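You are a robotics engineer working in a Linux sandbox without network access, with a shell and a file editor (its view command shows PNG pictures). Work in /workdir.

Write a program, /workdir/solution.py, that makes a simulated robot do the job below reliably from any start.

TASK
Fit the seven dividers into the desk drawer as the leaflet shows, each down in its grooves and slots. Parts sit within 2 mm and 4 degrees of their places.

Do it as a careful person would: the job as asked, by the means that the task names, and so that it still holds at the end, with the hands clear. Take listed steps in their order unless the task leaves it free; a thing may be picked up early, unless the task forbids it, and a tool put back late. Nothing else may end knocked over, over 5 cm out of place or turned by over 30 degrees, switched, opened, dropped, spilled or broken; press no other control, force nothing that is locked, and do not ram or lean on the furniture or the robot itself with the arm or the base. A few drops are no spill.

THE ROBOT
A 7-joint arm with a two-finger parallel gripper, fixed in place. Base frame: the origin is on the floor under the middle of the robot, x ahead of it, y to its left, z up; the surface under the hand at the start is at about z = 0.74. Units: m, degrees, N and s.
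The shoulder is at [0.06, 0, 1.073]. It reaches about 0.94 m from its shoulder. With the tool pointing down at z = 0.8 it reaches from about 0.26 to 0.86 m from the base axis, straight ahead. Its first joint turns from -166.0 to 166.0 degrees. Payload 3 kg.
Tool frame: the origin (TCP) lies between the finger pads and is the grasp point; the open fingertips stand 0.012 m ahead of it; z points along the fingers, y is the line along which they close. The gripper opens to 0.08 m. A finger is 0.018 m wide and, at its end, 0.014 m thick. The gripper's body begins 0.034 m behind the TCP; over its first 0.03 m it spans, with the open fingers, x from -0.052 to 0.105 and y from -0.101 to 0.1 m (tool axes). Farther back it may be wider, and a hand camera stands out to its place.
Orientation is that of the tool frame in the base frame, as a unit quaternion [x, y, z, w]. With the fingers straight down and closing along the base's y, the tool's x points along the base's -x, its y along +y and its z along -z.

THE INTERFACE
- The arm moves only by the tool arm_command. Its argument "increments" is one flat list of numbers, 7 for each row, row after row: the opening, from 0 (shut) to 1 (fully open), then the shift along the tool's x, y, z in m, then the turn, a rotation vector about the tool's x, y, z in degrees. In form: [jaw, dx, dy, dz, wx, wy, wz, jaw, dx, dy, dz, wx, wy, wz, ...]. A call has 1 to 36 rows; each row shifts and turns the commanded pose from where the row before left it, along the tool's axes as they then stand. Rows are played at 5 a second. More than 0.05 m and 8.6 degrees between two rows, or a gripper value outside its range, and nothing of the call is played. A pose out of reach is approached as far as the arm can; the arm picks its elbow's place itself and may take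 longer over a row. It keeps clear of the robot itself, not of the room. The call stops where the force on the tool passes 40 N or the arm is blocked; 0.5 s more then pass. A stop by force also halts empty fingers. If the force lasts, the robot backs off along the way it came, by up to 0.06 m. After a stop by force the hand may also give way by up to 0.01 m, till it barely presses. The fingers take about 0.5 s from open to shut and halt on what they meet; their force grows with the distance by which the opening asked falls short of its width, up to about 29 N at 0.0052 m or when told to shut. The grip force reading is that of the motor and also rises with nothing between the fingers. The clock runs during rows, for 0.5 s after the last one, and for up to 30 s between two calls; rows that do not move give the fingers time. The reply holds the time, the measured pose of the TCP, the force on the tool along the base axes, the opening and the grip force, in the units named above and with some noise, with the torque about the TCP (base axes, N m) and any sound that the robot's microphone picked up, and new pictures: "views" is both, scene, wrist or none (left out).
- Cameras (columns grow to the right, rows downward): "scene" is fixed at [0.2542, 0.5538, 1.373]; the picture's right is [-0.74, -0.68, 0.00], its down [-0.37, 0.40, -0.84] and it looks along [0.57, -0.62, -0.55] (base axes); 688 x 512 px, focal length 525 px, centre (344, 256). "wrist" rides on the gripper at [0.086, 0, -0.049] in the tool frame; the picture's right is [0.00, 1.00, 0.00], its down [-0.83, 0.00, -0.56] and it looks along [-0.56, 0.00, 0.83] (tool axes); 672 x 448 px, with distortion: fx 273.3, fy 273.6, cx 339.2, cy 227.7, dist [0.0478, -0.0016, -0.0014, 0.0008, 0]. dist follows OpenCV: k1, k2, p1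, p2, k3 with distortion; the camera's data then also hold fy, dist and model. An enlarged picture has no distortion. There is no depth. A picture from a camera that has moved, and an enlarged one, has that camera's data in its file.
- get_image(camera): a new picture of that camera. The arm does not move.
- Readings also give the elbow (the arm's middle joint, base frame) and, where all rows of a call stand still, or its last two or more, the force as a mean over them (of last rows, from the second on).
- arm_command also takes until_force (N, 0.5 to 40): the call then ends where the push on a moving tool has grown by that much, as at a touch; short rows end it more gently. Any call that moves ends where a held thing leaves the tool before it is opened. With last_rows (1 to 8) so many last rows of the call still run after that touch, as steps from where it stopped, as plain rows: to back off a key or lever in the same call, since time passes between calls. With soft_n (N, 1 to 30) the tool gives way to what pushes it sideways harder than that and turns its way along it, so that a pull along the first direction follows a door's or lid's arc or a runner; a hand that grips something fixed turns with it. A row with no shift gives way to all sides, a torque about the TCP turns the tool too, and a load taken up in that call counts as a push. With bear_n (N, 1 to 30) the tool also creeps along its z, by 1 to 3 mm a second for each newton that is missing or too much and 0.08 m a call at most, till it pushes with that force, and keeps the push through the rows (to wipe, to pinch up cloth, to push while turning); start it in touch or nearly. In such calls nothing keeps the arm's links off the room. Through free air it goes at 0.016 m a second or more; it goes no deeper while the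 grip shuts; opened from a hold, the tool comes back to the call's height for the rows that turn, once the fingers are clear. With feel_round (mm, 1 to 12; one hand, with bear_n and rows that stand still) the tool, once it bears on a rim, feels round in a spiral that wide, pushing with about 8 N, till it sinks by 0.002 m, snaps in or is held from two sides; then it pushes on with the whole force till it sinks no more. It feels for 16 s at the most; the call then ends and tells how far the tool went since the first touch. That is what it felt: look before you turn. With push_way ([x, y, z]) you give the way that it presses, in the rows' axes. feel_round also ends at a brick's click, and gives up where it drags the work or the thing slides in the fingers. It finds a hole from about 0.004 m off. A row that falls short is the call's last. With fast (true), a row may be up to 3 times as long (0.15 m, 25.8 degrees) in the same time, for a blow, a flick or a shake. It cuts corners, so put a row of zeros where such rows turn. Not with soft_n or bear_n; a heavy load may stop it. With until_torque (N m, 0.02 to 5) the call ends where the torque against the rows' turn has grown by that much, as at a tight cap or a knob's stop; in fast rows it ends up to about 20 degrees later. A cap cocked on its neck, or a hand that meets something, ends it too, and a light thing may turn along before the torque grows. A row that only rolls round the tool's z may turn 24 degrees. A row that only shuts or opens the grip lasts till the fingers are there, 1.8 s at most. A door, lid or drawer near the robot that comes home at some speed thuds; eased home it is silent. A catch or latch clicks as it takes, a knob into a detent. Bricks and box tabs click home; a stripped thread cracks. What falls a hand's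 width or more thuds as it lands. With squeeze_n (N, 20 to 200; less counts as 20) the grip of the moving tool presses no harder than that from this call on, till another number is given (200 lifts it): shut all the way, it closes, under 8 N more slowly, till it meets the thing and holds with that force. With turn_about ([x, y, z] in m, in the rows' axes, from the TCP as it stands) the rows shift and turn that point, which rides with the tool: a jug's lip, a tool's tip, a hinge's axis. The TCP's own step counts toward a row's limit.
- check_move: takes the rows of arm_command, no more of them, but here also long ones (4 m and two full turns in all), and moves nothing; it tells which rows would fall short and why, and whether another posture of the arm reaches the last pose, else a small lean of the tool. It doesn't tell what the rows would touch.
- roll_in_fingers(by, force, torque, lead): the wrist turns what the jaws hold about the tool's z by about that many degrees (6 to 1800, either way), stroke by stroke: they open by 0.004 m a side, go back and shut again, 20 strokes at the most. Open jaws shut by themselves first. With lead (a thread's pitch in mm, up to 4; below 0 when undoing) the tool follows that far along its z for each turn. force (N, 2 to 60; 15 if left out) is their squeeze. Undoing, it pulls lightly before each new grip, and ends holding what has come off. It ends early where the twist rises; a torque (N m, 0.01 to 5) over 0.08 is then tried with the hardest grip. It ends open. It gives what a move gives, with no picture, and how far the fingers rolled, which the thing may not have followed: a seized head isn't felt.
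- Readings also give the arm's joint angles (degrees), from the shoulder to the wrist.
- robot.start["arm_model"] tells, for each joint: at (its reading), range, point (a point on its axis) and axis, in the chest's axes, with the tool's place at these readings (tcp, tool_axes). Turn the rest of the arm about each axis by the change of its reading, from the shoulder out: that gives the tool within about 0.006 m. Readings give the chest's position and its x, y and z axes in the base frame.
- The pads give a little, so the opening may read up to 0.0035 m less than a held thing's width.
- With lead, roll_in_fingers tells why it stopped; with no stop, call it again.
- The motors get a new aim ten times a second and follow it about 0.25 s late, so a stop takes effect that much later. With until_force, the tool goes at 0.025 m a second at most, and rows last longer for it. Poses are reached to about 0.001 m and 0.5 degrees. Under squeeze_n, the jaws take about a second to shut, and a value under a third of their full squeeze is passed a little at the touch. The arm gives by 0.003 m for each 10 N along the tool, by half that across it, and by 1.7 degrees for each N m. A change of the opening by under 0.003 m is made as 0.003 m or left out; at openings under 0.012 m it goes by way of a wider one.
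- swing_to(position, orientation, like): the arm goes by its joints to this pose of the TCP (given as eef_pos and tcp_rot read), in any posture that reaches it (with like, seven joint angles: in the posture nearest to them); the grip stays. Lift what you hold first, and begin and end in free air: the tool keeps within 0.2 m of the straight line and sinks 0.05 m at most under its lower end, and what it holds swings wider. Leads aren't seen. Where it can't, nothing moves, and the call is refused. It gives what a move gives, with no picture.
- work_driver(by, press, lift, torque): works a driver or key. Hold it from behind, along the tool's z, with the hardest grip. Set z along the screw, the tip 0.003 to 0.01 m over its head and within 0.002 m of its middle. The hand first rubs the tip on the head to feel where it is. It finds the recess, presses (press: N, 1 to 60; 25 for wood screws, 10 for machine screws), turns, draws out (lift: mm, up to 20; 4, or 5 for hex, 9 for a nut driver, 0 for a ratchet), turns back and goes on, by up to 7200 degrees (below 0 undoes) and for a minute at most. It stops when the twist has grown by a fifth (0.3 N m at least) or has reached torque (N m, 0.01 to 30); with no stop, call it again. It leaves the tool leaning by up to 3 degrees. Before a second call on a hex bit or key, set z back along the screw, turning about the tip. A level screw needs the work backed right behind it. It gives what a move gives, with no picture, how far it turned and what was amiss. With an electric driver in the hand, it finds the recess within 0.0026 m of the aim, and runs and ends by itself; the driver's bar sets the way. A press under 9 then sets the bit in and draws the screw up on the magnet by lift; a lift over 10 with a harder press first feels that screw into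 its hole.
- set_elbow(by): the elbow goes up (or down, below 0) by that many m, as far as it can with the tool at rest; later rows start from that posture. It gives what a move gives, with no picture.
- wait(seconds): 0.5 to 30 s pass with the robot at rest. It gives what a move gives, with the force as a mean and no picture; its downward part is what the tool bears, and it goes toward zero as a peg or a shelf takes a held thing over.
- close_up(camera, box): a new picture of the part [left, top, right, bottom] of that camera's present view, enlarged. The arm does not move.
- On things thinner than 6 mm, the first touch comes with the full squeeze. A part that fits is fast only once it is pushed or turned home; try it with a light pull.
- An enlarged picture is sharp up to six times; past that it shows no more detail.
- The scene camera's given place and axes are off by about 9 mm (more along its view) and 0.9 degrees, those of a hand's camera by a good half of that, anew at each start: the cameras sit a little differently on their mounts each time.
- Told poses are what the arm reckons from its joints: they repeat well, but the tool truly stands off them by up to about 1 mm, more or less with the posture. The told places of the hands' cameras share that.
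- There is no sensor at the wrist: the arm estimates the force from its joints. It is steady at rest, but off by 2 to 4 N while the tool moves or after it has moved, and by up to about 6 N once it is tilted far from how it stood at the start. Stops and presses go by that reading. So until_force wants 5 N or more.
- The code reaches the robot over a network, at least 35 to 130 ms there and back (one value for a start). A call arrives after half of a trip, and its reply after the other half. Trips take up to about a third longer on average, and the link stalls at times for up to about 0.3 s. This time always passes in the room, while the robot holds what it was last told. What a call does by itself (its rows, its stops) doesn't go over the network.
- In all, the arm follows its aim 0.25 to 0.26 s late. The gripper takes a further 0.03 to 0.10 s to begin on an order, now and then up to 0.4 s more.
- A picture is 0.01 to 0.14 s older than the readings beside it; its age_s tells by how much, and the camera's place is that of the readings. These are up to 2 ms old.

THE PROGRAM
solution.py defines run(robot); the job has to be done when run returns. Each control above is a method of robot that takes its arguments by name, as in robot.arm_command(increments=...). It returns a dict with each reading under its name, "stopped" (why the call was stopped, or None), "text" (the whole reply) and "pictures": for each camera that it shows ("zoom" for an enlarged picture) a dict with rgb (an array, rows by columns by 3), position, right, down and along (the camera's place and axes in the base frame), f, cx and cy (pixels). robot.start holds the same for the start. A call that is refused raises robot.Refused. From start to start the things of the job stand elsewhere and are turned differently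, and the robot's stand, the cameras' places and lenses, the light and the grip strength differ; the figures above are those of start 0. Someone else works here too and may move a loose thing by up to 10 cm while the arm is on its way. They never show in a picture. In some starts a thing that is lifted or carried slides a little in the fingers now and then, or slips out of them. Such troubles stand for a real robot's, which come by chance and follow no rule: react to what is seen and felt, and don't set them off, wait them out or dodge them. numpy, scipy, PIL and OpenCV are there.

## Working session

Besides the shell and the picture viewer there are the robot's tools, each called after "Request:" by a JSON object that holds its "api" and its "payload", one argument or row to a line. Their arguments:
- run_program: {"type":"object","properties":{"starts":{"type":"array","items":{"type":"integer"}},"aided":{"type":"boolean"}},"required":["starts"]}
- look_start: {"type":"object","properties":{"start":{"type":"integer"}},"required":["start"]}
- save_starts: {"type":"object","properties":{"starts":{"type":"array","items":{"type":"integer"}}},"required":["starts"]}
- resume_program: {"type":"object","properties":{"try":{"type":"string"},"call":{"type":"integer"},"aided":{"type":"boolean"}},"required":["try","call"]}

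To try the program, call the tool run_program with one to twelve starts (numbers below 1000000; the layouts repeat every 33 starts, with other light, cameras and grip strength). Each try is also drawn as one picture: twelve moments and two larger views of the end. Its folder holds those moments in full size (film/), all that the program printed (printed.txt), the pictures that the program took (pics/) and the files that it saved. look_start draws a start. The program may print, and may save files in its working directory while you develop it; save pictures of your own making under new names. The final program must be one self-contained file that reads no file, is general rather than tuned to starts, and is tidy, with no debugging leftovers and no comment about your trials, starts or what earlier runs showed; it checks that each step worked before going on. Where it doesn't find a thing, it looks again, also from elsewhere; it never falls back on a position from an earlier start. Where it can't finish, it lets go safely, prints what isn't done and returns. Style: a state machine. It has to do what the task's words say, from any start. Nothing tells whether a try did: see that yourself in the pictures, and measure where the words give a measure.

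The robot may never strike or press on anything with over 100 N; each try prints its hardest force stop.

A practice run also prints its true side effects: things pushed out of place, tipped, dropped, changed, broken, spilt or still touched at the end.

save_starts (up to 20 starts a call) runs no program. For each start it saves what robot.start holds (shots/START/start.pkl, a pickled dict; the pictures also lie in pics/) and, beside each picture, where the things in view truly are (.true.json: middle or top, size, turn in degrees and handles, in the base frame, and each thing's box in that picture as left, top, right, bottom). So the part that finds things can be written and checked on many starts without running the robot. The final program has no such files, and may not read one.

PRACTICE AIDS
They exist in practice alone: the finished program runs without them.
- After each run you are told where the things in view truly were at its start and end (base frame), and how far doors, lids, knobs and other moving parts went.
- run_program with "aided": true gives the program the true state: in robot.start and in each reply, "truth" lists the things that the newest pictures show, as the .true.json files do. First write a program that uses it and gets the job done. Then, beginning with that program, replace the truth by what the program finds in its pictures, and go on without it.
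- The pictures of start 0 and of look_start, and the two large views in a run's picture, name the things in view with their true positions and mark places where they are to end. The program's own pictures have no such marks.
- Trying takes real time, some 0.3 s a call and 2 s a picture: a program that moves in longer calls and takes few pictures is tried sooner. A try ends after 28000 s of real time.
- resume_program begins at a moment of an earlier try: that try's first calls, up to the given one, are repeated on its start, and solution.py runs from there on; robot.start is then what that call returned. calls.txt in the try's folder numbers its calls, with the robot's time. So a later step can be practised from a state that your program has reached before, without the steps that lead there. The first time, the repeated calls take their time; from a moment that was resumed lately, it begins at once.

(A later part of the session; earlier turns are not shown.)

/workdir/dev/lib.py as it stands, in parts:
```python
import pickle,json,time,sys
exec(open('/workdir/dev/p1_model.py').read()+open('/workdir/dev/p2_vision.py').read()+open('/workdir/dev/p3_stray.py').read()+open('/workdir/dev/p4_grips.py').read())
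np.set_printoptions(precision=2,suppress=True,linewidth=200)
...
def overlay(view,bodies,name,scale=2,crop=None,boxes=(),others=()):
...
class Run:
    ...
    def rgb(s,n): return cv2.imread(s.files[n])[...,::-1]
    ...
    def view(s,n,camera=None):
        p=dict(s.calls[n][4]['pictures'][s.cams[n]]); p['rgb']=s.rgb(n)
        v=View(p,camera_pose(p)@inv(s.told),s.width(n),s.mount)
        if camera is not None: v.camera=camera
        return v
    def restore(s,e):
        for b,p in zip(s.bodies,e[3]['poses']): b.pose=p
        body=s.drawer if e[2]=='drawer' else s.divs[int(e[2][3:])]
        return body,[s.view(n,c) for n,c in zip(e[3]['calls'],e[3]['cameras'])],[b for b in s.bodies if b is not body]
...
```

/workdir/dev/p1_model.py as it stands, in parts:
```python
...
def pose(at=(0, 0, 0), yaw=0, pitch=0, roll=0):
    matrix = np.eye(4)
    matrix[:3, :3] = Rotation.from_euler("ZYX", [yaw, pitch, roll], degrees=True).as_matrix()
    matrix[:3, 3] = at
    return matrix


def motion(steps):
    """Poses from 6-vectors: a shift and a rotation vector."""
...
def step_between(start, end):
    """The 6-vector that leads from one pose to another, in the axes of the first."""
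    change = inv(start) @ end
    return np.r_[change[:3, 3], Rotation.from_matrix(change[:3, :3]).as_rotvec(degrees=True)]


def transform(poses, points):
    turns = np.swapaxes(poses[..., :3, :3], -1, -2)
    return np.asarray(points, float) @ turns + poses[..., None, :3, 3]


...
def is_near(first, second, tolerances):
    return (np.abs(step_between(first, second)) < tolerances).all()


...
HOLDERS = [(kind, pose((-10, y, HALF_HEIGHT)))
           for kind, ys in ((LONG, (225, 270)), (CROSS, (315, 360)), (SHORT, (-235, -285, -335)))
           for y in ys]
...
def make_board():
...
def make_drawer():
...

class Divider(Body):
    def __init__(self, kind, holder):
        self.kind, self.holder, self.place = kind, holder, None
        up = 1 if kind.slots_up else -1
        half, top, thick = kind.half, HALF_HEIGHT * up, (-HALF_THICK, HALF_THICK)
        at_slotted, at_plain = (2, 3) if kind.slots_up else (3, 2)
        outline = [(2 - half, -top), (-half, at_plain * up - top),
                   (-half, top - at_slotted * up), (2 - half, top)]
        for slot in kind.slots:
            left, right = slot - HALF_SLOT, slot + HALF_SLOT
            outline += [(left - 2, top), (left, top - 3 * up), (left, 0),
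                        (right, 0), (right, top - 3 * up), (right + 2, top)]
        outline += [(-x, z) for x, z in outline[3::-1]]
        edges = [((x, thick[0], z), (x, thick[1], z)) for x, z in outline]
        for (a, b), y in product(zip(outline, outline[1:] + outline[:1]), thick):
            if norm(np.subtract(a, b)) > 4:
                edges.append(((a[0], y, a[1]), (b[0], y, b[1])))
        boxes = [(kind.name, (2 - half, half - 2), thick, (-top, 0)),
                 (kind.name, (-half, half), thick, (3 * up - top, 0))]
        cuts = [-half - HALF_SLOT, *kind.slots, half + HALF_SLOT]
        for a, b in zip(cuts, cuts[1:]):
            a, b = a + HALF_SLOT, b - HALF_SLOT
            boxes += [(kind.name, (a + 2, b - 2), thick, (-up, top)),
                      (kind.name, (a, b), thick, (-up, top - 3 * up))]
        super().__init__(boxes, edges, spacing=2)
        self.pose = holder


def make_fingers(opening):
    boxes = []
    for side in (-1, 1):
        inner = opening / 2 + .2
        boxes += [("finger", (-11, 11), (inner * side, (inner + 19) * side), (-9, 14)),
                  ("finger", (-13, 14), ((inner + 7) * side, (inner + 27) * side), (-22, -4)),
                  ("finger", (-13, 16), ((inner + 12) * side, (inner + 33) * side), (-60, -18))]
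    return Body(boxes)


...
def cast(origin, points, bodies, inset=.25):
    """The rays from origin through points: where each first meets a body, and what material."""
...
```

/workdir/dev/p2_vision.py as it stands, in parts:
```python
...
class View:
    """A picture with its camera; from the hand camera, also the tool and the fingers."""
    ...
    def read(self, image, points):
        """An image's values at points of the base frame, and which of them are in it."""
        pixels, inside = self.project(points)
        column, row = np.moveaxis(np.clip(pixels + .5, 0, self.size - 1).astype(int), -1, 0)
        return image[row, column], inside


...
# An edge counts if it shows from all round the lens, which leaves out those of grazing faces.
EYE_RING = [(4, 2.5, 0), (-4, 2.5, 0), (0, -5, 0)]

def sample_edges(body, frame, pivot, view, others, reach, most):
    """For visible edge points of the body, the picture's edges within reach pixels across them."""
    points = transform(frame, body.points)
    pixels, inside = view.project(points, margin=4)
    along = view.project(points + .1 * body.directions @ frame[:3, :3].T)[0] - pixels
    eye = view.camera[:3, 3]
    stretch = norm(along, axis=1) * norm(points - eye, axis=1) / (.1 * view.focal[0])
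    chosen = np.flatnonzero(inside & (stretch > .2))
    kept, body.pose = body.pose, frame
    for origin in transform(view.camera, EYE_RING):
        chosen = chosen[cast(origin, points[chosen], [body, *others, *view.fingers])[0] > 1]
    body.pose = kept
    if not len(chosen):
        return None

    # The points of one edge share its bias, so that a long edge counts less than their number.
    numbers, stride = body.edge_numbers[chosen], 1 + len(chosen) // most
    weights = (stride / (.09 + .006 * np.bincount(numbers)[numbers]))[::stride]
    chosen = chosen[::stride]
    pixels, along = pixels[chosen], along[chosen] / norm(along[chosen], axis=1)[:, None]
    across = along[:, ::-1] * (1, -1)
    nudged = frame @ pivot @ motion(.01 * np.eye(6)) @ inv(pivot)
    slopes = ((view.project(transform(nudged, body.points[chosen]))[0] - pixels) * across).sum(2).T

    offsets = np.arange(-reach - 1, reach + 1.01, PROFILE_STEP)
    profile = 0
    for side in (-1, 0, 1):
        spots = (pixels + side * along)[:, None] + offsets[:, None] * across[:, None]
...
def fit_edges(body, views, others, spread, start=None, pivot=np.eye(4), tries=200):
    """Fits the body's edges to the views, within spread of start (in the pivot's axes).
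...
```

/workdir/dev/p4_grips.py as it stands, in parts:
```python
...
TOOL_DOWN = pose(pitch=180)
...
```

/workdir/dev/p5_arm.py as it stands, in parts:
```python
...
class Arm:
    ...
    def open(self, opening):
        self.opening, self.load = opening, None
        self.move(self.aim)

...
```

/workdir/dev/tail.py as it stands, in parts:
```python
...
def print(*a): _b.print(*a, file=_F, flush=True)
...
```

```bash
cd /workdir/dev; cat > mk_hand.py <<'EOF'
exec(open('/workdir/dev/lib.py').read())
rows=pickle.load(open('hand_rows.pkl','rb')); rng=np.random.default_rng(1); out=[]
for name in sorted({r[0] for r in rows}):
    R=Run(name); good=[r for r in rows if r[0]==name and min(r[3],r[4])<2.2]
    if len(good)<10: continue
    n=14 if 2.6<abs(good[0][6])<4.5 else 6
    for i in rng.choice(len(good),n,replace=False):
        r=good[i]; es=[e for e in R.fits if e[1]==r[1] and e[2]!='drawer']
        e=es[0] if r[3]<2.2 else es[1]
        body,views,others=R.restore(e); P=e[3]['fit'][0]
        g=inv(e[3]['tool'])@P
        if not is_near(TOOL_DOWN,pose()@np.r_[np.c_[g[:3,:3],np.zeros(3)],[[0,0,0,1]]],(9,9,9,4,8,4)): continue
        tr=[t for t in R.calls[r[1]][4]['truth'] if t['name'].startswith(r[2])]
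        c=min((np.array(t['centre'])*1000 for t in tr),key=lambda c:norm(c-P[:3,3]))
        p=dict(R.calls[r[1]][4]['pictures']['wrist']); p['rgb']=R.rgb(r[1]).copy()
        out.append(dict(name=name,call=r[1],pic=p,tool=e[3]['tool'],width=e[3]['width'],mount=R.mount,k=int(e[2][3:]),poses=e[3]['poses'],P=P,c=c))
pickle.dump(out,open('hand_set.pkl','wb')); print(len(out))
EOF
python3 mk_hand.py
cat > t_hand2.py <<'EOF'
exec(open('/workdir/dev/lib.py').read())
S=pickle.load(open('hand_set.pkl','rb'))
bodies=[make_board(),make_drawer()]+[Divider(*h) for h in HOLDERS]
exec(sys.argv[1])
res=[];rng=np.random.default_rng(0); t0=time.time()
for s in S:
    for b,p in zip(bodies,s['poses']): b.pose=p
    D=bodies[2+s['k']]; others=[b for b in bodies if b is not D]
    v=View(s['pic'],s['tool'],s['width'],s['mount']); g=inv(s['tool'])@s['P']
    row=[abs(s['mount'][1,3])]
    for slide in (np.zeros(6),rng.normal(size=6)*(3,0,4,0,2,0)):
        g0=motion(slide)@g
        o=dict(start=s['tool']@g0,pivot=inv(g0))
        a=fit_edges(D,[v],others,(.3,.3,.3,.03,3,.2),**o); b=fit_edges(D,[v],others,(4,.3,12,.03,5,.2),**o)
        f=b if b.score>1.15*a.score else a
        err=lambda f:(f.pose[:3,3]-s['c'])@s['tool'][:3,:3]
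        row+=[norm(err(a)),norm(err(b)),norm(err(f)),b.score/max(a.score,1),f.support,*step_between(s['P'],f.pose)[[1,5]],err(b)[2]]
    res.append(row)
res=np.array(res); print(sys.argv[1][:60],'t %.0f'%(time.time()-t0))
for lo,hi in((0,2.6),(2.6,4.5),(4.5,10)):
    r=res[(res[:,0]>=lo)&(res[:,0]<hi)]
    print(' camy',lo,hi,len(r),'still: turned med %.1f | slid med %.1f >3.5: %d zbias %.1f| final >3.5: %d ratio q95 %.2f sup q5 %.2f med %.2f dy %.2f dyaw %.2f'%(np.median(r[:,1]),np.median(r[:,2]),(r[:,2]>3.5).sum(),np.median(r[:,8]),(r[:,3]>3.5).sum(),np.quantile(r[:,4],.95),np.quantile(r[:,5],.05),np.median(r[:,5]),r[:,6].std(),r[:,7].std()),
      '|| slid: slid>3.5: %d final>3.5: %d med %.1f'%((r[:,10]>3.5).sum(),(r[:,11]>3.5).sum(),np.median(r[:,11])))
pickle.dump(res,open('res_%s.pkl'%(sys.argv[2] if len(sys.argv)>2 else 'x'),'wb'))
EOF
export OMP_NUM_THREADS=1 OPENBLAS_NUM_THREADS=1; python3 t_hand2.py "pass" a & python3 t_hand2.py "EYE_RING=[(0,0,0)]" b; wait
```

```text
234
EYE_RING=[(0,0,0)] t 28
 camy 0 2.6 67 still: turned med 1.4 | slid med 1.6 >3.5: 0 zbias -0.2| final >3.5: 0 ratio q95 1.01 sup q5 0.74 med 0.86 dy 0.11 dyaw 0.07 || slid: slid>3.5: 0 final>3.5: 10 med 1.8
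 camy 2.6 4.5 149 still: turned med 1.3 | slid med 1.4 >3.5: 16 zbias -0.1| final >3.5: 2 ratio q95 1.13 sup q5 0.53 med 0.74 dy 0.26 dyaw 0.18 || slid: slid>3.5: 18 final>3.5: 33 med 1.8
 camy 4.5 10 18 still: turned med 1.2 | slid med 1.2 >3.5: 1 zbias 0.6| final >3.5: 0 ratio q95 1.01 sup q5 0.64 med 0.76 dy 0.08 dyaw 0.05 || slid: slid>3.5: 1 final>3.5: 2 med 1.3
pass t 33
 camy 0 2.6 67 still: turned med 1.4 | slid med 1.5 >3.5: 0 zbias -0.1| final >3.5: 0 ratio q95 1.01 sup q5 0.77 med 0.89 dy 0.01 dyaw 0.01 || slid: slid>3.5: 0 final>3.5: 3 med 1.6
 camy 2.6 4.5 149 still: turned med 1.3 | slid med 1.5 >3.5: 12 zbias -0.4| final >3.5: 0 ratio q95 1.07 sup q5 0.61 med 0.79 dy 0.03 dyaw 0.02 || slid: slid>3.5: 15 final>3.5: 27 med 1.8
 camy 4.5 10 18 still: turned med 1.3 | slid med 1.5 >3.5: 1 zbias 0.8| final >3.5: 0 ratio q95 1.02 sup q5 0.66 med 0.77 dy 0.04 dyaw 0.02 || slid: slid>3.5: 1 final>3.5: 3 med 1.4
```

```bash
cd /workdir/dev; cp p2_vision.py p2_old.txt; python3 - <<'EOF'
p=open('p2_vision.py').read()
old=p[p.index('''    stretch = norm(along, axis=1)'''):p.index('''    if not len(chosen):''')]
new='''    stretch = norm(along, axis=1) * norm(points - eye, axis=1) / (.1 * view.focal[0])
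    chosen = np.flatnonzero(inside & (stretch > .2))
    kept, body.pose = body.pose, frame
    clear = [cast(origin, points[chosen], [body, *others, *view.fingers])[0] > 1
             for origin in transform(view.camera, EYE_RING)]
    rays = points[chosen] - eye
    pixel = np.cross(rays, body.directions[chosen] @ frame[:3, :3].T)
    pixel *= (norm(rays, axis=1) / norm(pixel, axis=1) / view.focal[0])[:, None]
    outline, near_outline = [
        np.isinf([cast(eye, points[chosen] + side * pixel, [body], 0)[0] for side in (-gap, gap)]).any(0)
        for gap in GAPS]
    chosen = chosen[np.where(near_outline, outline & clear[0], np.all(clear, axis=0))]
    body.pose = kept
'''
p=p.replace(old,new).replace("EYE_RING = [(4, 2.5, 0)","GAPS = (.2, 4)\nEYE_RING = [(0, 0, 0), (4, 2.5, 0)")
open('p2_vision.py','w').write(p)
EOF
export OMP_NUM_THREADS=1 OPENBLAS_NUM_THREADS=1; python3 t_hand2.py "pass" c & python3 t_hand2.py "GAPS=(.2,2.5)" d; wait
```

```text
pass t 59
 camy 0 2.6 67 still: turned med 1.4 | slid med 1.5 >3.5: 0 zbias -0.1| final >3.5: 0 ratio q95 1.01 sup q5 0.77 med 0.89 dy 0.04 dyaw 0.03 || slid: slid>3.5: 0 final>3.5: 7 med 1.8
 camy 2.6 4.5 149 still: turned med 1.2 | slid med 1.2 >3.5: 6 zbias 0.1| final >3.5: 0 ratio q95 1.08 sup q5 0.58 med 0.83 dy 0.21 dyaw 0.14 || slid: slid>3.5: 10 final>3.5: 30 med 1.4
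 camy 4.5 10 18 still: turned med 1.2 | slid med 1.3 >3.5: 1 zbias 0.7| final >3.5: 0 ratio q95 1.01 sup q5 0.70 med 0.82 dy 0.15 dyaw 0.09 || slid: slid>3.5: 0 final>3.5: 1 med 1.3
GAPS=(.2,2.5) t 59
 camy 0 2.6 67 still: turned med 1.4 | slid med 1.5 >3.5: 0 zbias -0.1| final >3.5: 0 ratio q95 1.01 sup q5 0.77 med 0.89 dy 0.04 dyaw 0.03 || slid: slid>3.5: 0 final>3.5: 7 med 1.8
 camy 2.6 4.5 149 still: turned med 1.2 | slid med 1.3 >3.5: 6 zbias 0.1| final >3.5: 0 ratio q95 1.09 sup q5 0.58 med 0.82 dy 0.21 dyaw 0.13 || slid: slid>3.5: 8 final>3.5: 32 med 1.5
 camy 4.5 10 18 still: turned med 1.2 | slid med 1.3 >3.5: 1 zbias 0.7| final >3.5: 0 ratio q95 1.00 sup q5 0.69 med 0.81 dy 0.15 dyaw 0.09 || slid: slid>3.5: 1 final>3.5: 2 med 1.3
```

```bash
cd /workdir/dev; python3 - <<'EOF'
import pickle,numpy as np
np.set_printoptions(precision=2,suppress=True,linewidth=200)
S=pickle.load(open('hand_set.pkl','rb')); r=pickle.load(open('res_c.pkl','rb'))
for i,(s,x) in enumerate(zip(S,r)):
    if x[2]>3.5 or x[10]>3.5 or x[4]>1.05: print(i,s['name'],s['call'],s['k'],x[[0,1,2,4,5,8]],x[[9,10,12,13,16]])
print('missed slides: ratio',np.sort(r[r[:,11]>3.5][:,12]))
print('still ratio',np.sort(r[:,4])[-25:])
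EOF
```

```text
12 017_start11 246 3 [3.36 0.88 0.96 1.   0.6  0.49] [7.5  6.24 1.39 0.43 5.19]
58 018_start6 247 3 [ 3.11  0.35  1.86  1.14  0.74 -1.68] [13.01  1.04  1.4   0.75 -0.86]
67 019_start19 69 0 [ 3.8   1.06  0.75  1.28  0.67 -0.42] [8.08 3.88 1.36 0.55 0.65]
69 019_start19 346 4 [3.8  1.3  4.12 0.84 0.81 4.04] [2.87 4.14 1.06 0.65 4.05]
76 019_start19 200 3 [3.8  1.01 3.51 1.11 0.73 3.47] [1.4  3.51 1.16 0.76 3.47]
95 019_start22 139 2 [8.54 0.8  3.6  0.99 0.54 3.28] [6.11 3.37 2.23 0.61 3.06]
122 023_start26 521 3 [3.23 1.79 5.01 1.13 0.54 4.46] [11.53  4.22  1.47  0.62  3.84]
125 023_start26 517 3 [3.23 2.4  3.65 1.08 0.54 2.43] [11.06  3.51  1.06  0.53  2.2 ]
131 023_start26 585 2 [3.23 2.35 4.08 1.07 0.57 3.01] [3.1  4.06 1.06 0.54 3.05]
132 023_start26 574 2 [3.23 2.07 2.16 1.07 0.65 0.6 ] [6.83 2.18 1.   0.66 0.64]
143 024_start28 167 1 [3.16 2.17 2.27 1.07 0.66 1.8 ] [2.11 2.27 1.16 0.76 1.8 ]
169 024_start31 341 4 [3.29 1.23 4.14 1.09 0.86 3.7 ] [6.29 0.31 0.77 0.79 0.18]
179 024_start31 92 1 [ 3.29  0.81  1.28  1.02  0.85 -0.54] [ 9.68  8.17  2.3   0.67 -0.14]
182 026_start28 585 6 [3.08 0.93 3.34 1.16 0.72 3.16] [6.68 1.41 1.39 0.65 0.8 ]
188 026_start28 575 6 [3.08 1.4  0.86 1.09 0.71 0.66] [5.99 0.81 1.4  0.8  0.61]
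221 026_start36 18 0 [ 3.42  1.47  1.45  1.    0.95 -1.25] [ 7.76  4.27  1.51  0.74 -1.35]
226 026_start36 62 1 [ 3.42  1.58  1.6   1.    0.88 -1.25] [12.43  6.82  2.07  0.65 -0.84]
missed slides: ratio [0.72 0.77 0.93 0.94 0.99 1.   1.02 1.02 1.04 1.05 1.05 1.06 1.06 1.08 1.08 1.09 1.09 1.1  1.1  1.1  1.11 1.11 1.12 1.13 1.13 1.13 1.13 1.14 1.14 1.14 1.14 1.16 1.36 1.39 1.47 1.51 2.07 2.3 ]
still ratio [1.02 1.02 1.02 1.02 1.02 1.03 1.03 1.04 1.04 1.04 1.04 1.05 1.05 1.05 1.07 1.07 1.07 1.08 1.09 1.09 1.11 1.13 1.14 1.16 1.28]
```

```bash
cd /workdir/dev; cat > t_hand3.py <<'EOF'
exec(open('/workdir/dev/lib.py').read())
S=pickle.load(open('hand_set.pkl','rb'))
bodies=[make_board(),make_drawer()]+[Divider(*h) for h in HOLDERS]
ims=[]
for i in map(int,sys.argv[1:]):
    s=S[i]
    for b,p in zip(bodies,s['poses']): b.pose=p
    D=bodies[2+s['k']]; others=[b for b in bodies if b is not D]
    v=View(s['pic'],s['tool'],s['width'],s['mount']); g0=inv(s['tool'])@s['P']
    o=dict(start=s['tool']@g0,pivot=inv(g0))
    a=fit_edges(D,[v],others,(.3,.3,.3,.03,3,.2),**o); b=fit_edges(D,[v],others,(4,.3,12,.03,5,.2),**o)
    for f in (None,a,b):
        if f: D.pose=f.pose; print(i,step_between(TOOL_DOWN,inv(s['tool'])@f.pose),round(f.score),f.slack)
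        ims.append(overlay(v,[D] if f else [],None,scale=3,crop=(315,100,370,448),others=others))
cv2.imwrite('o.png',np.hstack(ims)[...,::-1])
EOF
python3 t_hand3.py 69 76 122 169
```

```text
69 [ 22.82   0.17 -13.98  -0.    -0.06  -0.56] 486 [0.14 0.03 0.25 0.03 0.13 0.02]
69 [ 24.     0.01 -17.39  -0.     1.12  -0.49] 408 [0.27 0.04 0.5  0.03 0.21 0.02]
76 [ 54.34   0.41 -13.87   0.04   0.13  -0.26] 382 [0.13 0.03 0.24 0.03 0.12 0.03]
76 [ 55.14  -0.3  -16.87   0.03   1.06  -0.61] 426 [0.3  0.04 0.57 0.03 0.25 0.03]
122 [ 57.69  -1.68 -14.18   0.05   0.31  -0.69] 383 [0.27 0.03 0.26 0.03 0.32 0.03]
122 [ 55.16  -1.68 -18.59   0.06   3.19  -0.78] 434 [0.88 0.07 0.51 0.03 0.43 0.05]
169 [ 33.03  -0.07 -13.88   0.08   0.89  -0.52] 756 [0.23 0.02 0.25 0.03 0.32 0.02]
169 [ 31.69  -0.08 -16.61   0.09   3.18  -0.57] 825 [0.4  0.03 0.37 0.03 0.39 0.02]
```

View /workdir/dev/o.png

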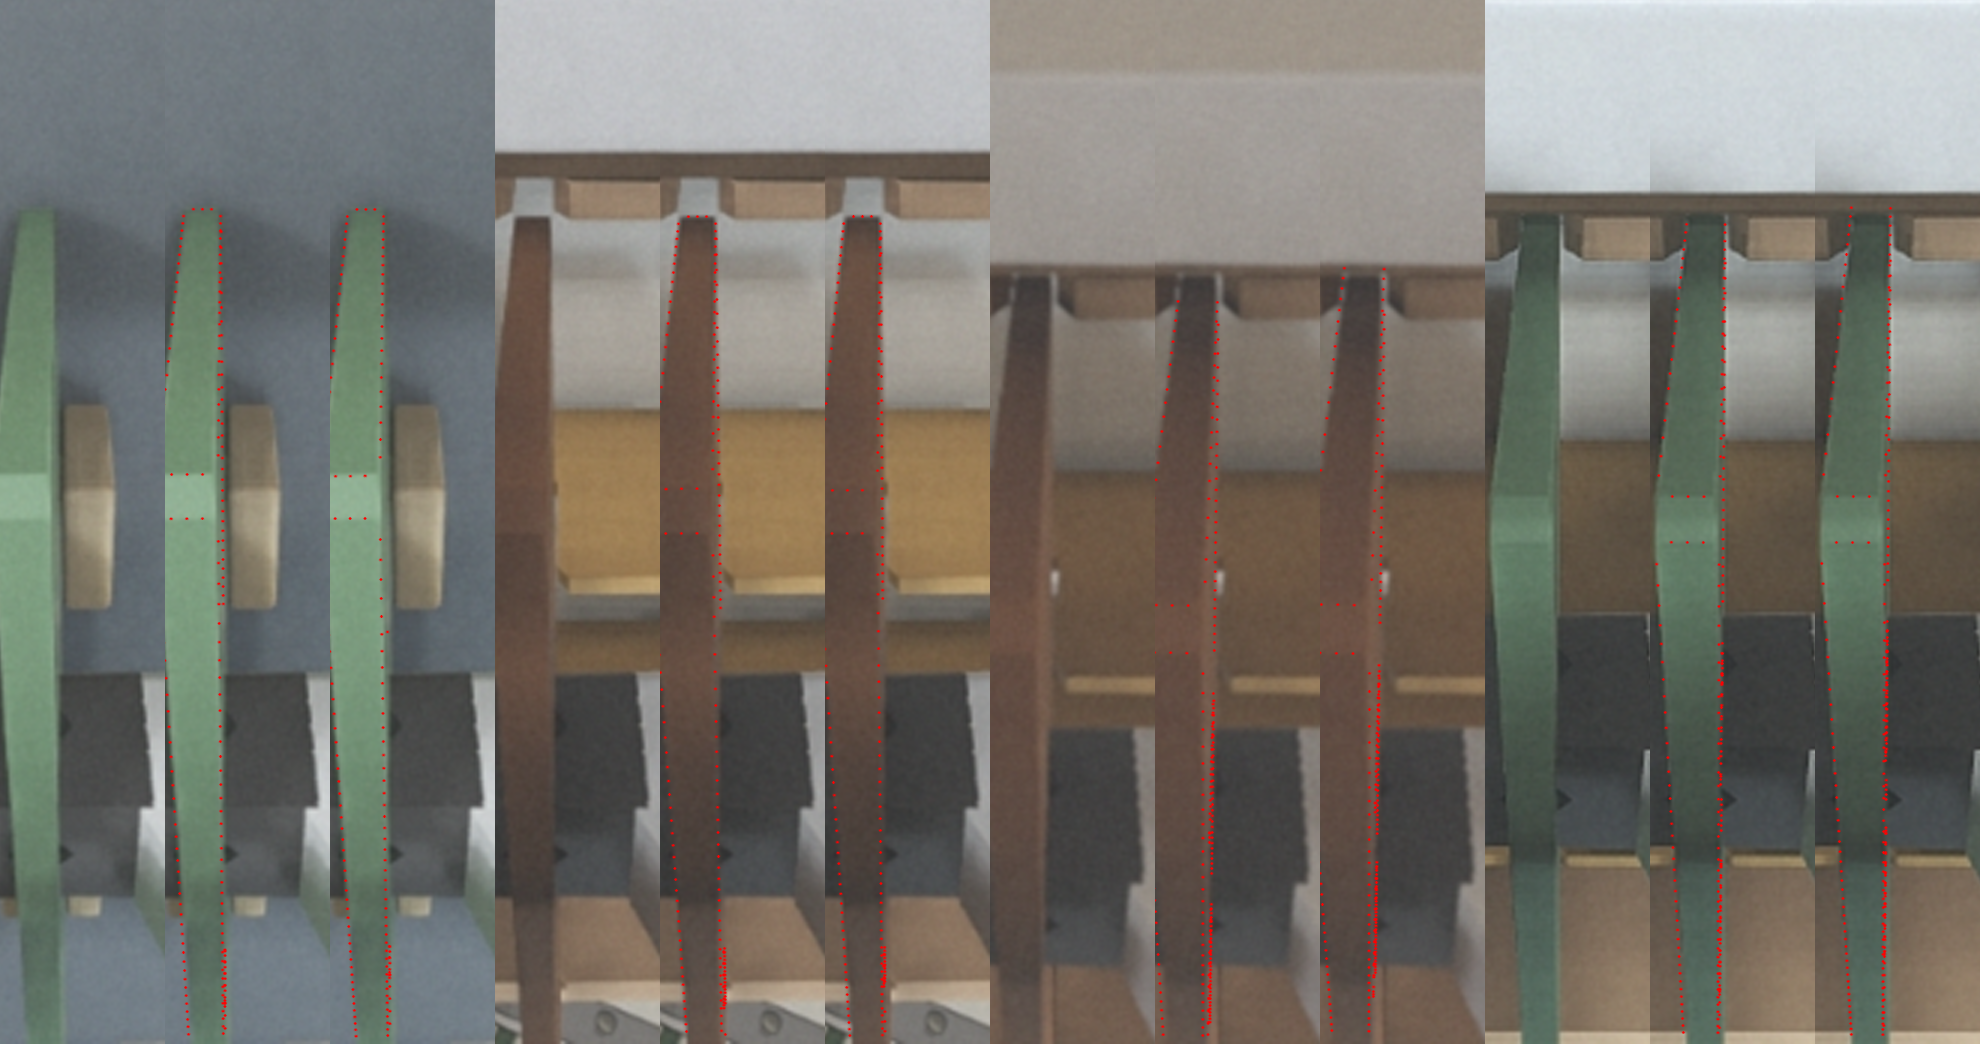

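```bash
cd /workdir/dev; cat > t_hand2.py <<'EOF'
exec(open('/workdir/dev/lib.py').read())
S=pickle.load(open('hand_set.pkl','rb'))
ANCHOR=True; REP=1; SY=.3; SYAW=.3
exec(sys.argv[1])
src=open('p1_model.py').read(); src=src[src.index('class Divider'):src.index('def make_fingers')].replace("for x, z in outline]\n","for x, z in outline]*REP\n"); exec(src)
bodies=[make_board(),make_drawer()]+[Divider(*h) for h in HOLDERS]
res=[];rng=np.random.default_rng(0); t0=time.time()
for s in S:
    for b,p in zip(bodies,s['poses']): b.pose=p
    D=bodies[2+s['k']]; others=[b for b in bodies if b is not D]
    v=View(s['pic'],s['tool'],s['width'],s['mount']); g=inv(s['tool'])@s['P']
    if ANCHOR: g=TOOL_DOWN@motion(step_between(TOOL_DOWN,g)*(1,0,1,0,1,0))
    row=[]
    for slide in (np.zeros(6),rng.normal(size=6)*(3,0,4,0,2,0)):
        g0=motion(slide)@g
        o=dict(start=s['tool']@g0,pivot=inv(g0))
        a=fit_edges(D,[v],others,(.3,SY,.3,.03,3,SYAW),**o); b=fit_edges(D,[v],others,(4,SY,12,.03,5,SYAW),**o)
        err=lambda f:(f.pose[:3,3]-s['c'])@s['tool'][:3,:3]
        row.append([norm(err(a)),norm(err(b)),b.score/max(a.score,1),b.support/max(a.support,.01),a.support,b.support,*step_between(TOOL_DOWN,inv(s['tool'])@a.pose)[[1,5]]])
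    res.append(row)
res=np.array(res); st,sl=res[:,0],res[:,1]; out=[sys.argv[1][:60]+' t %.0f'%(time.time()-t0)]
names=np.array([s['name'] for s in S])
out.append(' still: turned>3.5 %d slid>3.5 %d sup q2 %.2f q10 %.2f; slid case: slid>3.5 %d; within-run std y %.2f yaw %.3f'%((st[:,0]>3.5).sum(),(st[:,1]>3.5).sum(),*np.quantile(st[:,4],[.02,.1]),(sl[:,1]>3.5).sum(),*np.mean([st[names==n,6:].std(0) for n in set(names)],0)))
for col,nm in((2,'score'),(3,'support')):
    out.append('  '+nm+' '+' '.join('%.2f:%d/%d'%(th,*[(np.where(x[:,col]>th,x[:,1],x[:,0])>3.5).sum() for x in(st,sl)]) for th in(1.03,1.05,1.08,1.11,1.15,1.2)))
print('\n'.join(out))
pickle.dump(res,open('res_%s.pkl'%(sys.argv[2] if len(sys.argv)>2 else 'x'),'wb'))
EOF
export OMP_NUM_THREADS=1 OPENBLAS_NUM_THREADS=1; python3 t_hand2.py "pass" a & python3 t_hand2.py "REP=2" b; wait;  python3 t_hand2.py "ANCHOR=False;SYAW=.2" c & python3 t_hand2.py "REP=3" d; wait; python3 t_hand2.py "exec(open('p2_old.txt').read())" e & python3 t_hand2.py "exec(open('p2_old.txt').read());REP=2" f; wait
```

```text
pass t 61
 still: turned>3.5 0 slid>3.5 9 sup q2 0.53 q10 0.68; slid case: slid>3.5 13; within-run std y 0.11 yaw 0.063
  score 1.03:6/20 1.05:6/21 1.08:6/21 1.11:5/29 1.15:5/37 1.20:4/48
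  support 1.03:6/13 1.05:5/15 1.08:4/20 1.11:4/22 1.15:2/26 1.20:0/37
REP=2 t 66
 still: turned>3.5 1 slid>3.5 9 sup q2 0.52 q10 0.68; slid case: slid>3.5 12; within-run std y 0.10 yaw 0.063
  score 1.03:6/19 1.05:6/21 1.08:5/23 1.11:5/25 1.15:6/31 1.20:5/36
  support 1.03:5/11 1.05:5/13 1.08:4/17 1.11:3/19 1.15:1/24 1.20:1/30
ANCHOR=False;SYAW=.2 t 60
 still: turned>3.5 0 slid>3.5 7 sup q2 0.54 q10 0.69; slid case: slid>3.5 10; within-run std y 0.09 yaw 0.049
  score 1.03:5/18 1.05:5/19 1.08:3/21 1.11:2/28 1.15:0/38 1.20:0/48
  support 1.03:6/10 1.05:5/14 1.08:4/19 1.11:3/22 1.15:0/25 1.20:0/39
REP=3 t 67
 still: turned>3.5 1 slid>3.5 7 sup q2 0.51 q10 0.66; slid case: slid>3.5 10; within-run std y 0.10 yaw 0.062
  score 1.03:6/17 1.05:6/18 1.08:5/21 1.11:4/25 1.15:5/28 1.20:4/34
  support 1.03:4/10 1.05:4/11 1.08:4/13 1.11:2/18 1.15:1/22 1.20:1/30
exec(open('p2_old.txt').read()) t 30
 still: turned>3.5 0 slid>3.5 21 sup q2 0.59 q10 0.68; slid case: slid>3.5 25; within-run std y 0.09 yaw 0.048
  score 1.03:10/26 1.05:8/27 1.08:2/29 1.11:0/30 1.15:0/36 1.20:0/46
  support 1.03:17/27 1.05:12/25 1.08:5/28 1.11:0/29 1.15:0/33 1.20:0/46
exec(open('p2_old.txt').read());REP=2 t 32
 still: turned>3.5 0 slid>3.5 14 sup q2 0.56 q10 0.67; slid case: slid>3.5 22; within-run std y 0.09 yaw 0.047
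  score 1.03:8/23 1.05:7/25 1.08:1/26 1.11:1/28 1.15:0/31 1.20:0/38
  support 1.03:10/23 1.05:8/24 1.08:4/27 1.11:1/28 1.15:0/29 1.20:0/36
```

```bash
cd /workdir/dev; python3 - <<'EOF'
import pickle,numpy as np
np.set_printoptions(precision=2,suppress=True,linewidth=200)
S=pickle.load(open('hand_set.pkl','rb')); a,c,d,e=[pickle.load(open('res_%s.pkl'%k,'rb'))[:,0] for k in 'acde']
for i,s in enumerate(S):
    if abs(a[i,4]-c[i,4])>.06 or a[i,4]<.6 or abs(a[i,6]-c[i,6])>.3: print(i,s['name'],s['call'],s['k'],'%.1f'%s['mount'][1,3],'anch',a[i,[0,1,4,6,7]],'free',c[i,[0,1,4,6,7]],'old anch',e[i,[0,1,4,6,7]])
EOF
```

```text
5 017_start11 336 5 -3.4 anch [ 1.83  1.5   0.52  0.78 -0.14] free [ 1.92  1.68  0.51  0.79 -0.14] old anch [ 2.15  4.88  0.56  0.49 -0.35]
6 017_start11 240 3 -3.4 anch [ 1.    0.87  0.59  0.87 -0.03] free [ 1.13  1.09  0.74  1.05 -0.  ] old anch [ 1.04 40.62  0.46  1.02  0.13]
10 017_start11 122 2 -3.4 anch [ 0.49  0.53  0.57  0.68 -0.11] free [ 0.46  0.39  0.56  0.7  -0.11] old anch [ 0.47  0.38  0.52  0.77 -0.06]
11 017_start11 290 4 -3.4 anch [ 1.59  2.59  0.47  0.79 -0.09] free [ 1.54  2.12  0.47  0.83 -0.06] old anch [1.57 5.43 0.58 0.95 0.08]
12 017_start11 246 3 -3.4 anch [ 0.76  0.68  0.57  0.84 -0.06] free [ 0.88  0.96  0.6   0.91 -0.05] old anch [ 0.7   0.75  0.69  0.82 -0.08]
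15 017_start11 288 4 -3.4 anch [ 1.95  1.84  0.5   0.79 -0.04] free [ 1.87  1.48  0.49  0.85 -0.  ] old anch [2.02 4.55 0.59 0.84 0.02]
16 017_start11 177 2 -3.4 anch [ 1.66  1.32  0.58  0.83 -0.05] free [ 1.58  1.17  0.58  0.85 -0.04] old anch [ 1.91  2.7   0.61  0.62 -0.15]
67 019_start19 69 0 3.8 anch [ 1.06  0.74  0.55  0.57 -0.26] free [ 1.06  0.75  0.51  0.56 -0.2 ] old anch [ 0.86  0.71  0.61  0.56 -0.27]
95 019_start22 139 2 8.5 anch [ 0.72  3.24  0.53 -0.49  0.  ] free [ 0.8   3.6   0.54 -0.52 -0.01] old anch [0.6  3.31 0.51 0.14 0.38]
122 023_start26 521 3 3.2 anch [ 1.68  4.09  0.54 -1.6  -0.7 ] free [ 1.79  5.01  0.54 -1.68 -0.69] old anch [ 1.59  1.93  0.71 -0.78 -0.15]
125 023_start26 517 3 3.2 anch [ 2.32  5.96  0.5  -1.63 -0.73] free [ 2.4   3.65  0.54 -1.74 -0.71] old anch [ 1.78  1.58  0.72 -0.79 -0.17]
128 023_start26 579 2 3.2 anch [ 2.59  4.31  0.56 -1.54 -0.72] free [ 2.75  2.58  0.64 -1.68 -0.67] old anch [ 2.05  2.14  0.74 -0.78 -0.17]
131 023_start26 585 2 3.2 anch [ 2.2   4.45  0.54 -1.56 -0.75] free [ 2.35  4.08  0.57 -1.69 -0.72] old anch [ 1.97  2.66  0.59 -0.63 -0.08]
132 023_start26 574 2 3.2 anch [ 1.91  1.7   0.59 -1.45 -0.62] free [ 2.07  2.16  0.65 -1.62 -0.63] old anch [ 1.32  1.3   0.75 -0.76 -0.16]
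180 026_start28 294 3 -3.1 anch [1.7  2.12 0.77 1.08 0.38] free [ 0.92  1.6   0.73  0.01 -0.23] old anch [ 0.65  0.64  0.71 -0.07 -0.23]
182 026_start28 585 6 -3.1 anch [1.04 3.37 0.66 0.67 0.35] free [ 0.93  3.34  0.65  0.17 -0.1 ] old anch [ 0.95  0.82  0.78 -0.   -0.22]
217 026_start32 255 5 4.3 anch [ 1.33  1.76  0.65 -0.74 -0.76] free [ 1.67  1.75  0.73  0.08 -0.07] old anch [ 1.6   1.6   0.83  0.02 -0.12]
233 026_start36 321 3 3.4 anch [ 1.82  2.47  0.59  0.45 -0.18] free [ 1.82  2.23  0.59  0.54 -0.15] old anch [ 1.61  3.63  0.65  0.45 -0.24]
```

```bash
cd /workdir/dev; cp p2_old.txt p2_vision.py; cat > mk_hand2.py <<'EOF'
exec(open('/workdir/dev/lib.py').read())
out=pickle.load(open('hand_set.pkl','rb'))[:234]
for name,calls in (('026_start28',[222,224,226,269,271,273,277,281]),('019_start19',[314,419]),('017_start11',[240])):
    R=Run(name)
    for n in calls:
        e=[e for e in R.fits if e[1]==n and e[2]!='drawer'][0]; P=e[3]['fit'][0]; k=int(e[2][3:])
        tr=[t for t in R.calls[n][4]['truth'] if t['name'].startswith(HOLDERS[k][0].name)]
        c=min((np.array(t['centre'])*1000 for t in tr),key=lambda c:norm(c-P[:3,3]))
        p=dict(R.calls[n][4]['pictures']['wrist']); p['rgb']=R.rgb(n).copy()
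        out.append(dict(name=name,call=n,pic=p,tool=e[3]['tool'],width=e[3]['width'],mount=R.mount,k=k,poses=e[3]['poses'],P=P,c=c))
pickle.dump(out,open('hand_set.pkl','wb')); print(len(out))
EOF
python3 mk_hand2.py; cat > t_hand4.py <<'EOF'
exec(open('/workdir/dev/lib.py').read())
import copy
S=pickle.load(open('hand_set.pkl','rb'))
bodies=[make_board(),make_drawer()]+[Divider(*h) for h in HOLDERS]
res=[];rng=np.random.default_rng(int(sys.argv[1])); t0=time.time()
for s in S:
    for b,p in zip(bodies,s['poses']): b.pose=p
    D=bodies[2+s['k']]; others=[b for b in bodies if b is not D]
    C=copy.copy(D); m=abs(D.directions[:,1])>.9; C.points,C.directions,C.edge_numbers=D.points[m],D.directions[m],D.edge_numbers[m]
    v=View(s['pic'],s['tool'],s['width'],s['mount']); g=inv(s['tool'])@s['P']
    row=[]
    for slide in (np.zeros(6),rng.normal(size=6)*(3,0,4,0,2,0)):
        g0=motion(slide)@g
        o=dict(start=s['tool']@g0,pivot=inv(g0))
        a=fit_edges(D,[v],others,(.3,.3,.3,.03,3,.2),**o); b=fit_edges(D,[v],others,(4,.3,12,.03,5,.2),**o)
        ca,cb=[fit_edges(C,[v],others,[.01]*6,f.pose,tries=0) for f in (a,b)]
        err=lambda f:(f.pose[:3,3]-s['c'])@s['tool'][:3,:3]
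        row.append([norm(err(a)),norm(err(b)),b.score/max(a.score,1),ca.score,cb.score,ca.support,cb.support,a.support,b.support,s['k']])
    res.append(row)
pickle.dump(np.array(res),open('res4_%s.pkl'%sys.argv[1],'wb'))
EOF
export OMP_NUM_THREADS=1 OPENBLAS_NUM_THREADS=1; python3 t_hand4.py 0 & python3 t_hand4.py 1; wait; cat > t_hand5.py <<'EOF'
import pickle,numpy as np
np.set_printoptions(precision=2,suppress=True,linewidth=200)
r=np.concatenate([pickle.load(open('res4_%d.pkl'%i,'rb')) for i in(0,1)]); st,sl=r[:,0],r[:,1]
def ev(name,f): print(name,*[(np.where(f(x),x[:,1],x[:,0])>3.5).sum() for x in(st,sl)],'| >2.5',*[(np.where(f(x),x[:,1],x[:,0])>2.5).sum() for x in(st,sl)])
ev('never',lambda x:x[:,2]>99); ev('always',lambda x:x[:,2]>0); ev('best',lambda x:x[:,1]<x[:,0])
ev('1.15',lambda x:x[:,2]>1.15)
for d in(5,8,12,18):
    for lo in(.9,1,1.05):
        ev('corner +%d lo %.2f'%(d,lo),lambda x:(x[:,4]>x[:,3]+d)&(x[:,2]>lo)|(x[:,2]>1.4))
print(st[st[:,1]>3.5]); print(sl[(sl[:,0]>3.5)&(sl[:,1]<3.5)&(sl[:,4]<sl[:,3]+8)])
EOF
python3 t_hand5.py
```

```text
245
never 0 313 | >2.5 2 384
always 44 49 | >2.5 92 93
best 0 38 | >2.5 0 79
1.15 4 77 | >2.5 4 137
corner +5 lo 0.90 6 73 | >2.5 8 124
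corner +5 lo 1.00 6 73 | >2.5 8 124
corner +5 lo 1.05 6 74 | >2.5 6 127
corner +8 lo 0.90 4 78 | >2.5 6 129
corner +8 lo 1.00 4 78 | >2.5 6 129
corner +8 lo 1.05 4 78 | >2.5 4 130
corner +12 lo 0.90 4 85 | >2.5 6 136
corner +12 lo 1.00 4 85 | >2.5 6 136
corner +12 lo 1.05 4 85 | >2.5 4 137
corner +18 lo 0.90 2 94 | >2.5 4 145
corner +18 lo 1.00 2 94 | >2.5 4 145
corner +18 lo 1.05 2 94 | >2.5 2 145
[[  0.98   3.67   0.99 120.82  73.44   0.72   0.53   0.78   0.82   1.  ]
 [  0.64   3.93   1.01  58.91  58.3    0.71   0.7    0.51   0.63   2.  ]
 [  0.43   3.6    1.09  48.57  47.31   0.58   0.57   0.72   0.8    2.  ]
 [  0.57   3.66   1.06  13.37  13.2    0.24   0.24   0.73   0.77   2.  ]
 [  0.57   3.56   1.09  51.87  51.59   0.62   0.62   0.71   0.78   2.  ]
 [  1.34   4.     1.05  49.55  48.79   0.59   0.59   0.72   0.76   2.  ]
 [  1.23   8.85   1.01  56.29  55.98   0.68   0.67   0.7    0.74   2.  ]
 [  1.96   3.86   1.07  42.    66.28   0.5    0.8    0.68   0.75   6.  ]
 [  0.43   3.97   1.04  60.94  62.04   0.73   0.74   0.66   0.7    2.  ]
 [  1.92   3.88   1.06  58.83  55.52   0.71   0.67   0.79   0.84   3.  ]
 [  0.55   3.52   1.02  50.72  47.85   0.61   0.57   0.79   0.81   3.  ]
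 [  1.96   6.43   0.99  42.8   42.91   0.51   0.51   0.62   0.64   5.  ]
 [  0.77   5.17   1.04  41.74  39.06   0.5    0.47   0.59   0.63   3.  ]
 [  0.97   6.54   1.02  42.53  41.84   0.51   0.5    0.68   0.72   2.  ]
 [  1.27   5.85   1.02  46.51  46.45   0.56   0.56   0.7    0.74   2.  ]
 [  0.75   7.73   1.17  17.66  15.32   0.32   0.28   0.64   0.72   2.  ]
 [  0.51   7.94   0.98  65.37  58.05   0.78   0.7    0.71   0.73   2.  ]
 [  0.43   8.56   1.01  55.09  54.07   0.66   0.65   0.7    0.74   2.  ]
 [  1.23   9.01   1.01  56.29  58.28   0.68   0.7    0.7    0.74   2.  ]
 [  1.15   8.07   1.    62.92  59.88   0.76   0.72   0.73   0.75   2.  ]
 [  0.79   9.     1.07  26.43  34.26   0.48   0.41   0.68   0.69   2.  ]
 [  1.19   5.65   1.23  64.02  76.12   0.58   0.69   0.74   0.87   2.  ]
 [  0.98   3.67   0.99 120.82  73.44   0.72   0.53   0.78   0.82   1.  ]
 [  0.64   3.93   1.01  58.91  58.3    0.71   0.7    0.51   0.63   2.  ]
 [  0.43   3.6    1.09  48.57  47.31   0.58   0.57   0.72   0.8    2.  ]
 [  0.57   3.66   1.06  13.37  13.2    0.24   0.24   0.73   0.77   2.  ]
 [  0.57   3.56   1.09  51.87  51.59   0.62   0.62   0.71   0.78   2.  ]
 [  1.34   4.     1.05  49.55  48.79   0.59   0.59   0.72   0.76   2.  ]
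 [  1.23   8.85   1.01  56.29  55.98   0.68   0.67   0.7    0.74   2.  ]
 [  1.96   3.86   1.07  42.    66.28   0.5    0.8    0.68   0.75   6.  ]
 [  0.43   3.97   1.04  60.94  62.04   0.73   0.74   0.66   0.7    2.  ]
 [  1.92   3.88   1.06  58.83  55.52   0.71   0.67   0.79   0.84   3.  ]
 [  0.55   3.52   1.02  50.72  47.85   0.61   0.57   0.79   0.81   3.  ]
 [  1.96   6.43   0.99  42.8   42.91   0.51   0.51   0.62   0.64   5.  ]
 [  0.77   5.17   1.04  41.74  39.06   0.5    0.47   0.59   0.63   3.  ]
 [  0.97   6.54   1.02  42.53  41.84   0.51   0.5    0.68   0.72   2.  ]
 [  1.27   5.85   1.02  46.51  46.45   0.56   0.56   0.7    0.74   2.  ]
 [  0.75   7.73   1.17  17.66  15.32   0.32   0.28   0.64   0.72   2.  ]
 [  0.51   7.94   0.98  65.37  58.05   0.78   0.7    0.71   0.73   2.  ]
 [  0.43   8.56   1.01  55.09  54.07   0.66   0.65   0.7    0.74   2.  ]
 [  1.23   9.01   1.01  56.29  58.28   0.68   0.7    0.7    0.74   2.  ]
 [  1.15   8.07   1.    62.92  59.88   0.76   0.72   0.73   0.75   2.  ]
 [  0.79   9.     1.07  26.43  34.26   0.48   0.41   0.68   0.69   2.  ]
 [  1.19   5.65   1.23  64.02  76.12   0.58   0.69   0.74   0.87   2.  ]]
[[ 4.94  3.18  0.97 26.   27.66  0.47  0.5   0.56  0.6   5.  ]
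 [ 5.56  0.48  1.11 52.65 52.71  0.95  0.95  0.86  0.94  6.  ]
 [ 4.04  0.85  1.15 44.26 49.31  0.53  0.59  0.71  0.81  2.  ]
 [ 5.51  1.31  1.4  33.91 36.9   0.41  0.44  0.54  0.75  6.  ]
 [ 3.96  2.69  1.19 33.14 40.36  0.4   0.48  0.71  0.83  4.  ]
 [ 7.54  1.62  1.25 47.46 48.3   0.57  0.58  0.61  0.8   4.  ]
 [ 3.79  1.45  1.03 64.47 65.82  0.77  0.79  0.74  0.77  2.  ]
 [ 3.73  0.97  1.7  33.23 39.91  0.4   0.48  0.49  0.7   3.  ]
 [ 5.55  1.4   1.09  5.85  6.04  0.11  0.11  0.69  0.73  3.  ]
 [ 4.57  2.21  1.05 69.37 72.41  0.83  0.87  0.83  0.88  2.  ]
 [11.31  1.68  1.4  12.36 12.08  0.22  0.22  0.52  0.72  3.  ]
 [11.28  1.53  1.43 64.95 44.13  0.58  0.53  0.47  0.73  3.  ]
 [ 3.72  1.96  1.14 44.7  48.03  0.54  0.58  0.64  0.74  2.  ]
 [ 5.42  1.99  1.04 20.5  18.3   0.37  0.33  0.57  0.59  2.  ]
 [ 9.36  3.23  1.77 48.97 53.18  0.59  0.64  0.45  0.81  2.  ]
 [ 4.76  0.59  1.04 56.54 62.06  0.68  0.74  0.74  0.77  2.  ]
 [ 9.21  0.54  1.16 54.2  61.05  0.65  0.73  0.65  0.76  2.  ]
 [ 4.41  3.32  1.01 51.11 52.38  0.61  0.63  0.81  0.82  3.  ]
 [ 4.43  1.97  1.16 44.82 44.91  0.54  0.54  0.58  0.69  6.  ]
 [ 5.11  2.08  1.51 47.98 48.84  0.58  0.59  0.52  0.79  4.  ]
 [ 8.8   0.84  1.15 26.05 26.39  0.47  0.48  0.58  0.68  2.  ]
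 [ 6.5   3.29  1.2  23.2  27.74  0.42  0.5   0.51  0.6   5.  ]
 [ 6.51  0.56  1.18 78.54 83.03  0.71  1.    0.73  0.92  5.  ]
 [ 5.45  1.09  1.36 12.6  12.21  0.23  0.22  0.54  0.74  3.  ]
 [ 3.54  0.84  1.09 28.18 30.78  0.34  0.37  0.74  0.8   3.  ]
 [ 4.14  2.81  1.   34.2  34.5   0.41  0.41  0.82  0.82  4.  ]
 [ 6.19  2.67  1.11 31.75 30.9   0.57  0.56  0.7   0.78  4.  ]
 [ 5.86  1.63  1.11 46.67 48.33  0.56  0.58  0.7   0.8   4.  ]
 [ 3.59  1.67  1.04 55.49 55.47  0.67  0.67  0.87  0.91  5.  ]
 [ 4.45  1.44  1.04  6.02  6.04  0.11  0.11  0.71  0.73  3.  ]
 [ 8.34  1.65  1.28 12.88 12.07  0.23  0.22  0.58  0.72  3.  ]
 [ 7.27  1.54  1.25 59.87 44.05  0.54  0.53  0.56  0.73  3.  ]
 [ 4.94  0.45  1.27 27.33 35.08  0.49  0.63  0.62  0.79  6.  ]
 [ 4.12  2.24  1.02 63.6  64.89  0.76  0.78  0.77  0.8   5.  ]
 [ 5.7   2.82  1.06 44.39 45.1   0.53  0.54  0.68  0.73  4.  ]
 [10.13  1.26  1.33 52.98 55.26  0.95  0.99  0.59  0.79  6.  ]
 [ 3.92  1.92  1.03 78.54 82.62  0.94  0.99  0.8   0.81  6.  ]
 [ 5.82  3.33  1.09 50.   52.19  0.6   0.63  0.75  0.82  3.  ]]
```

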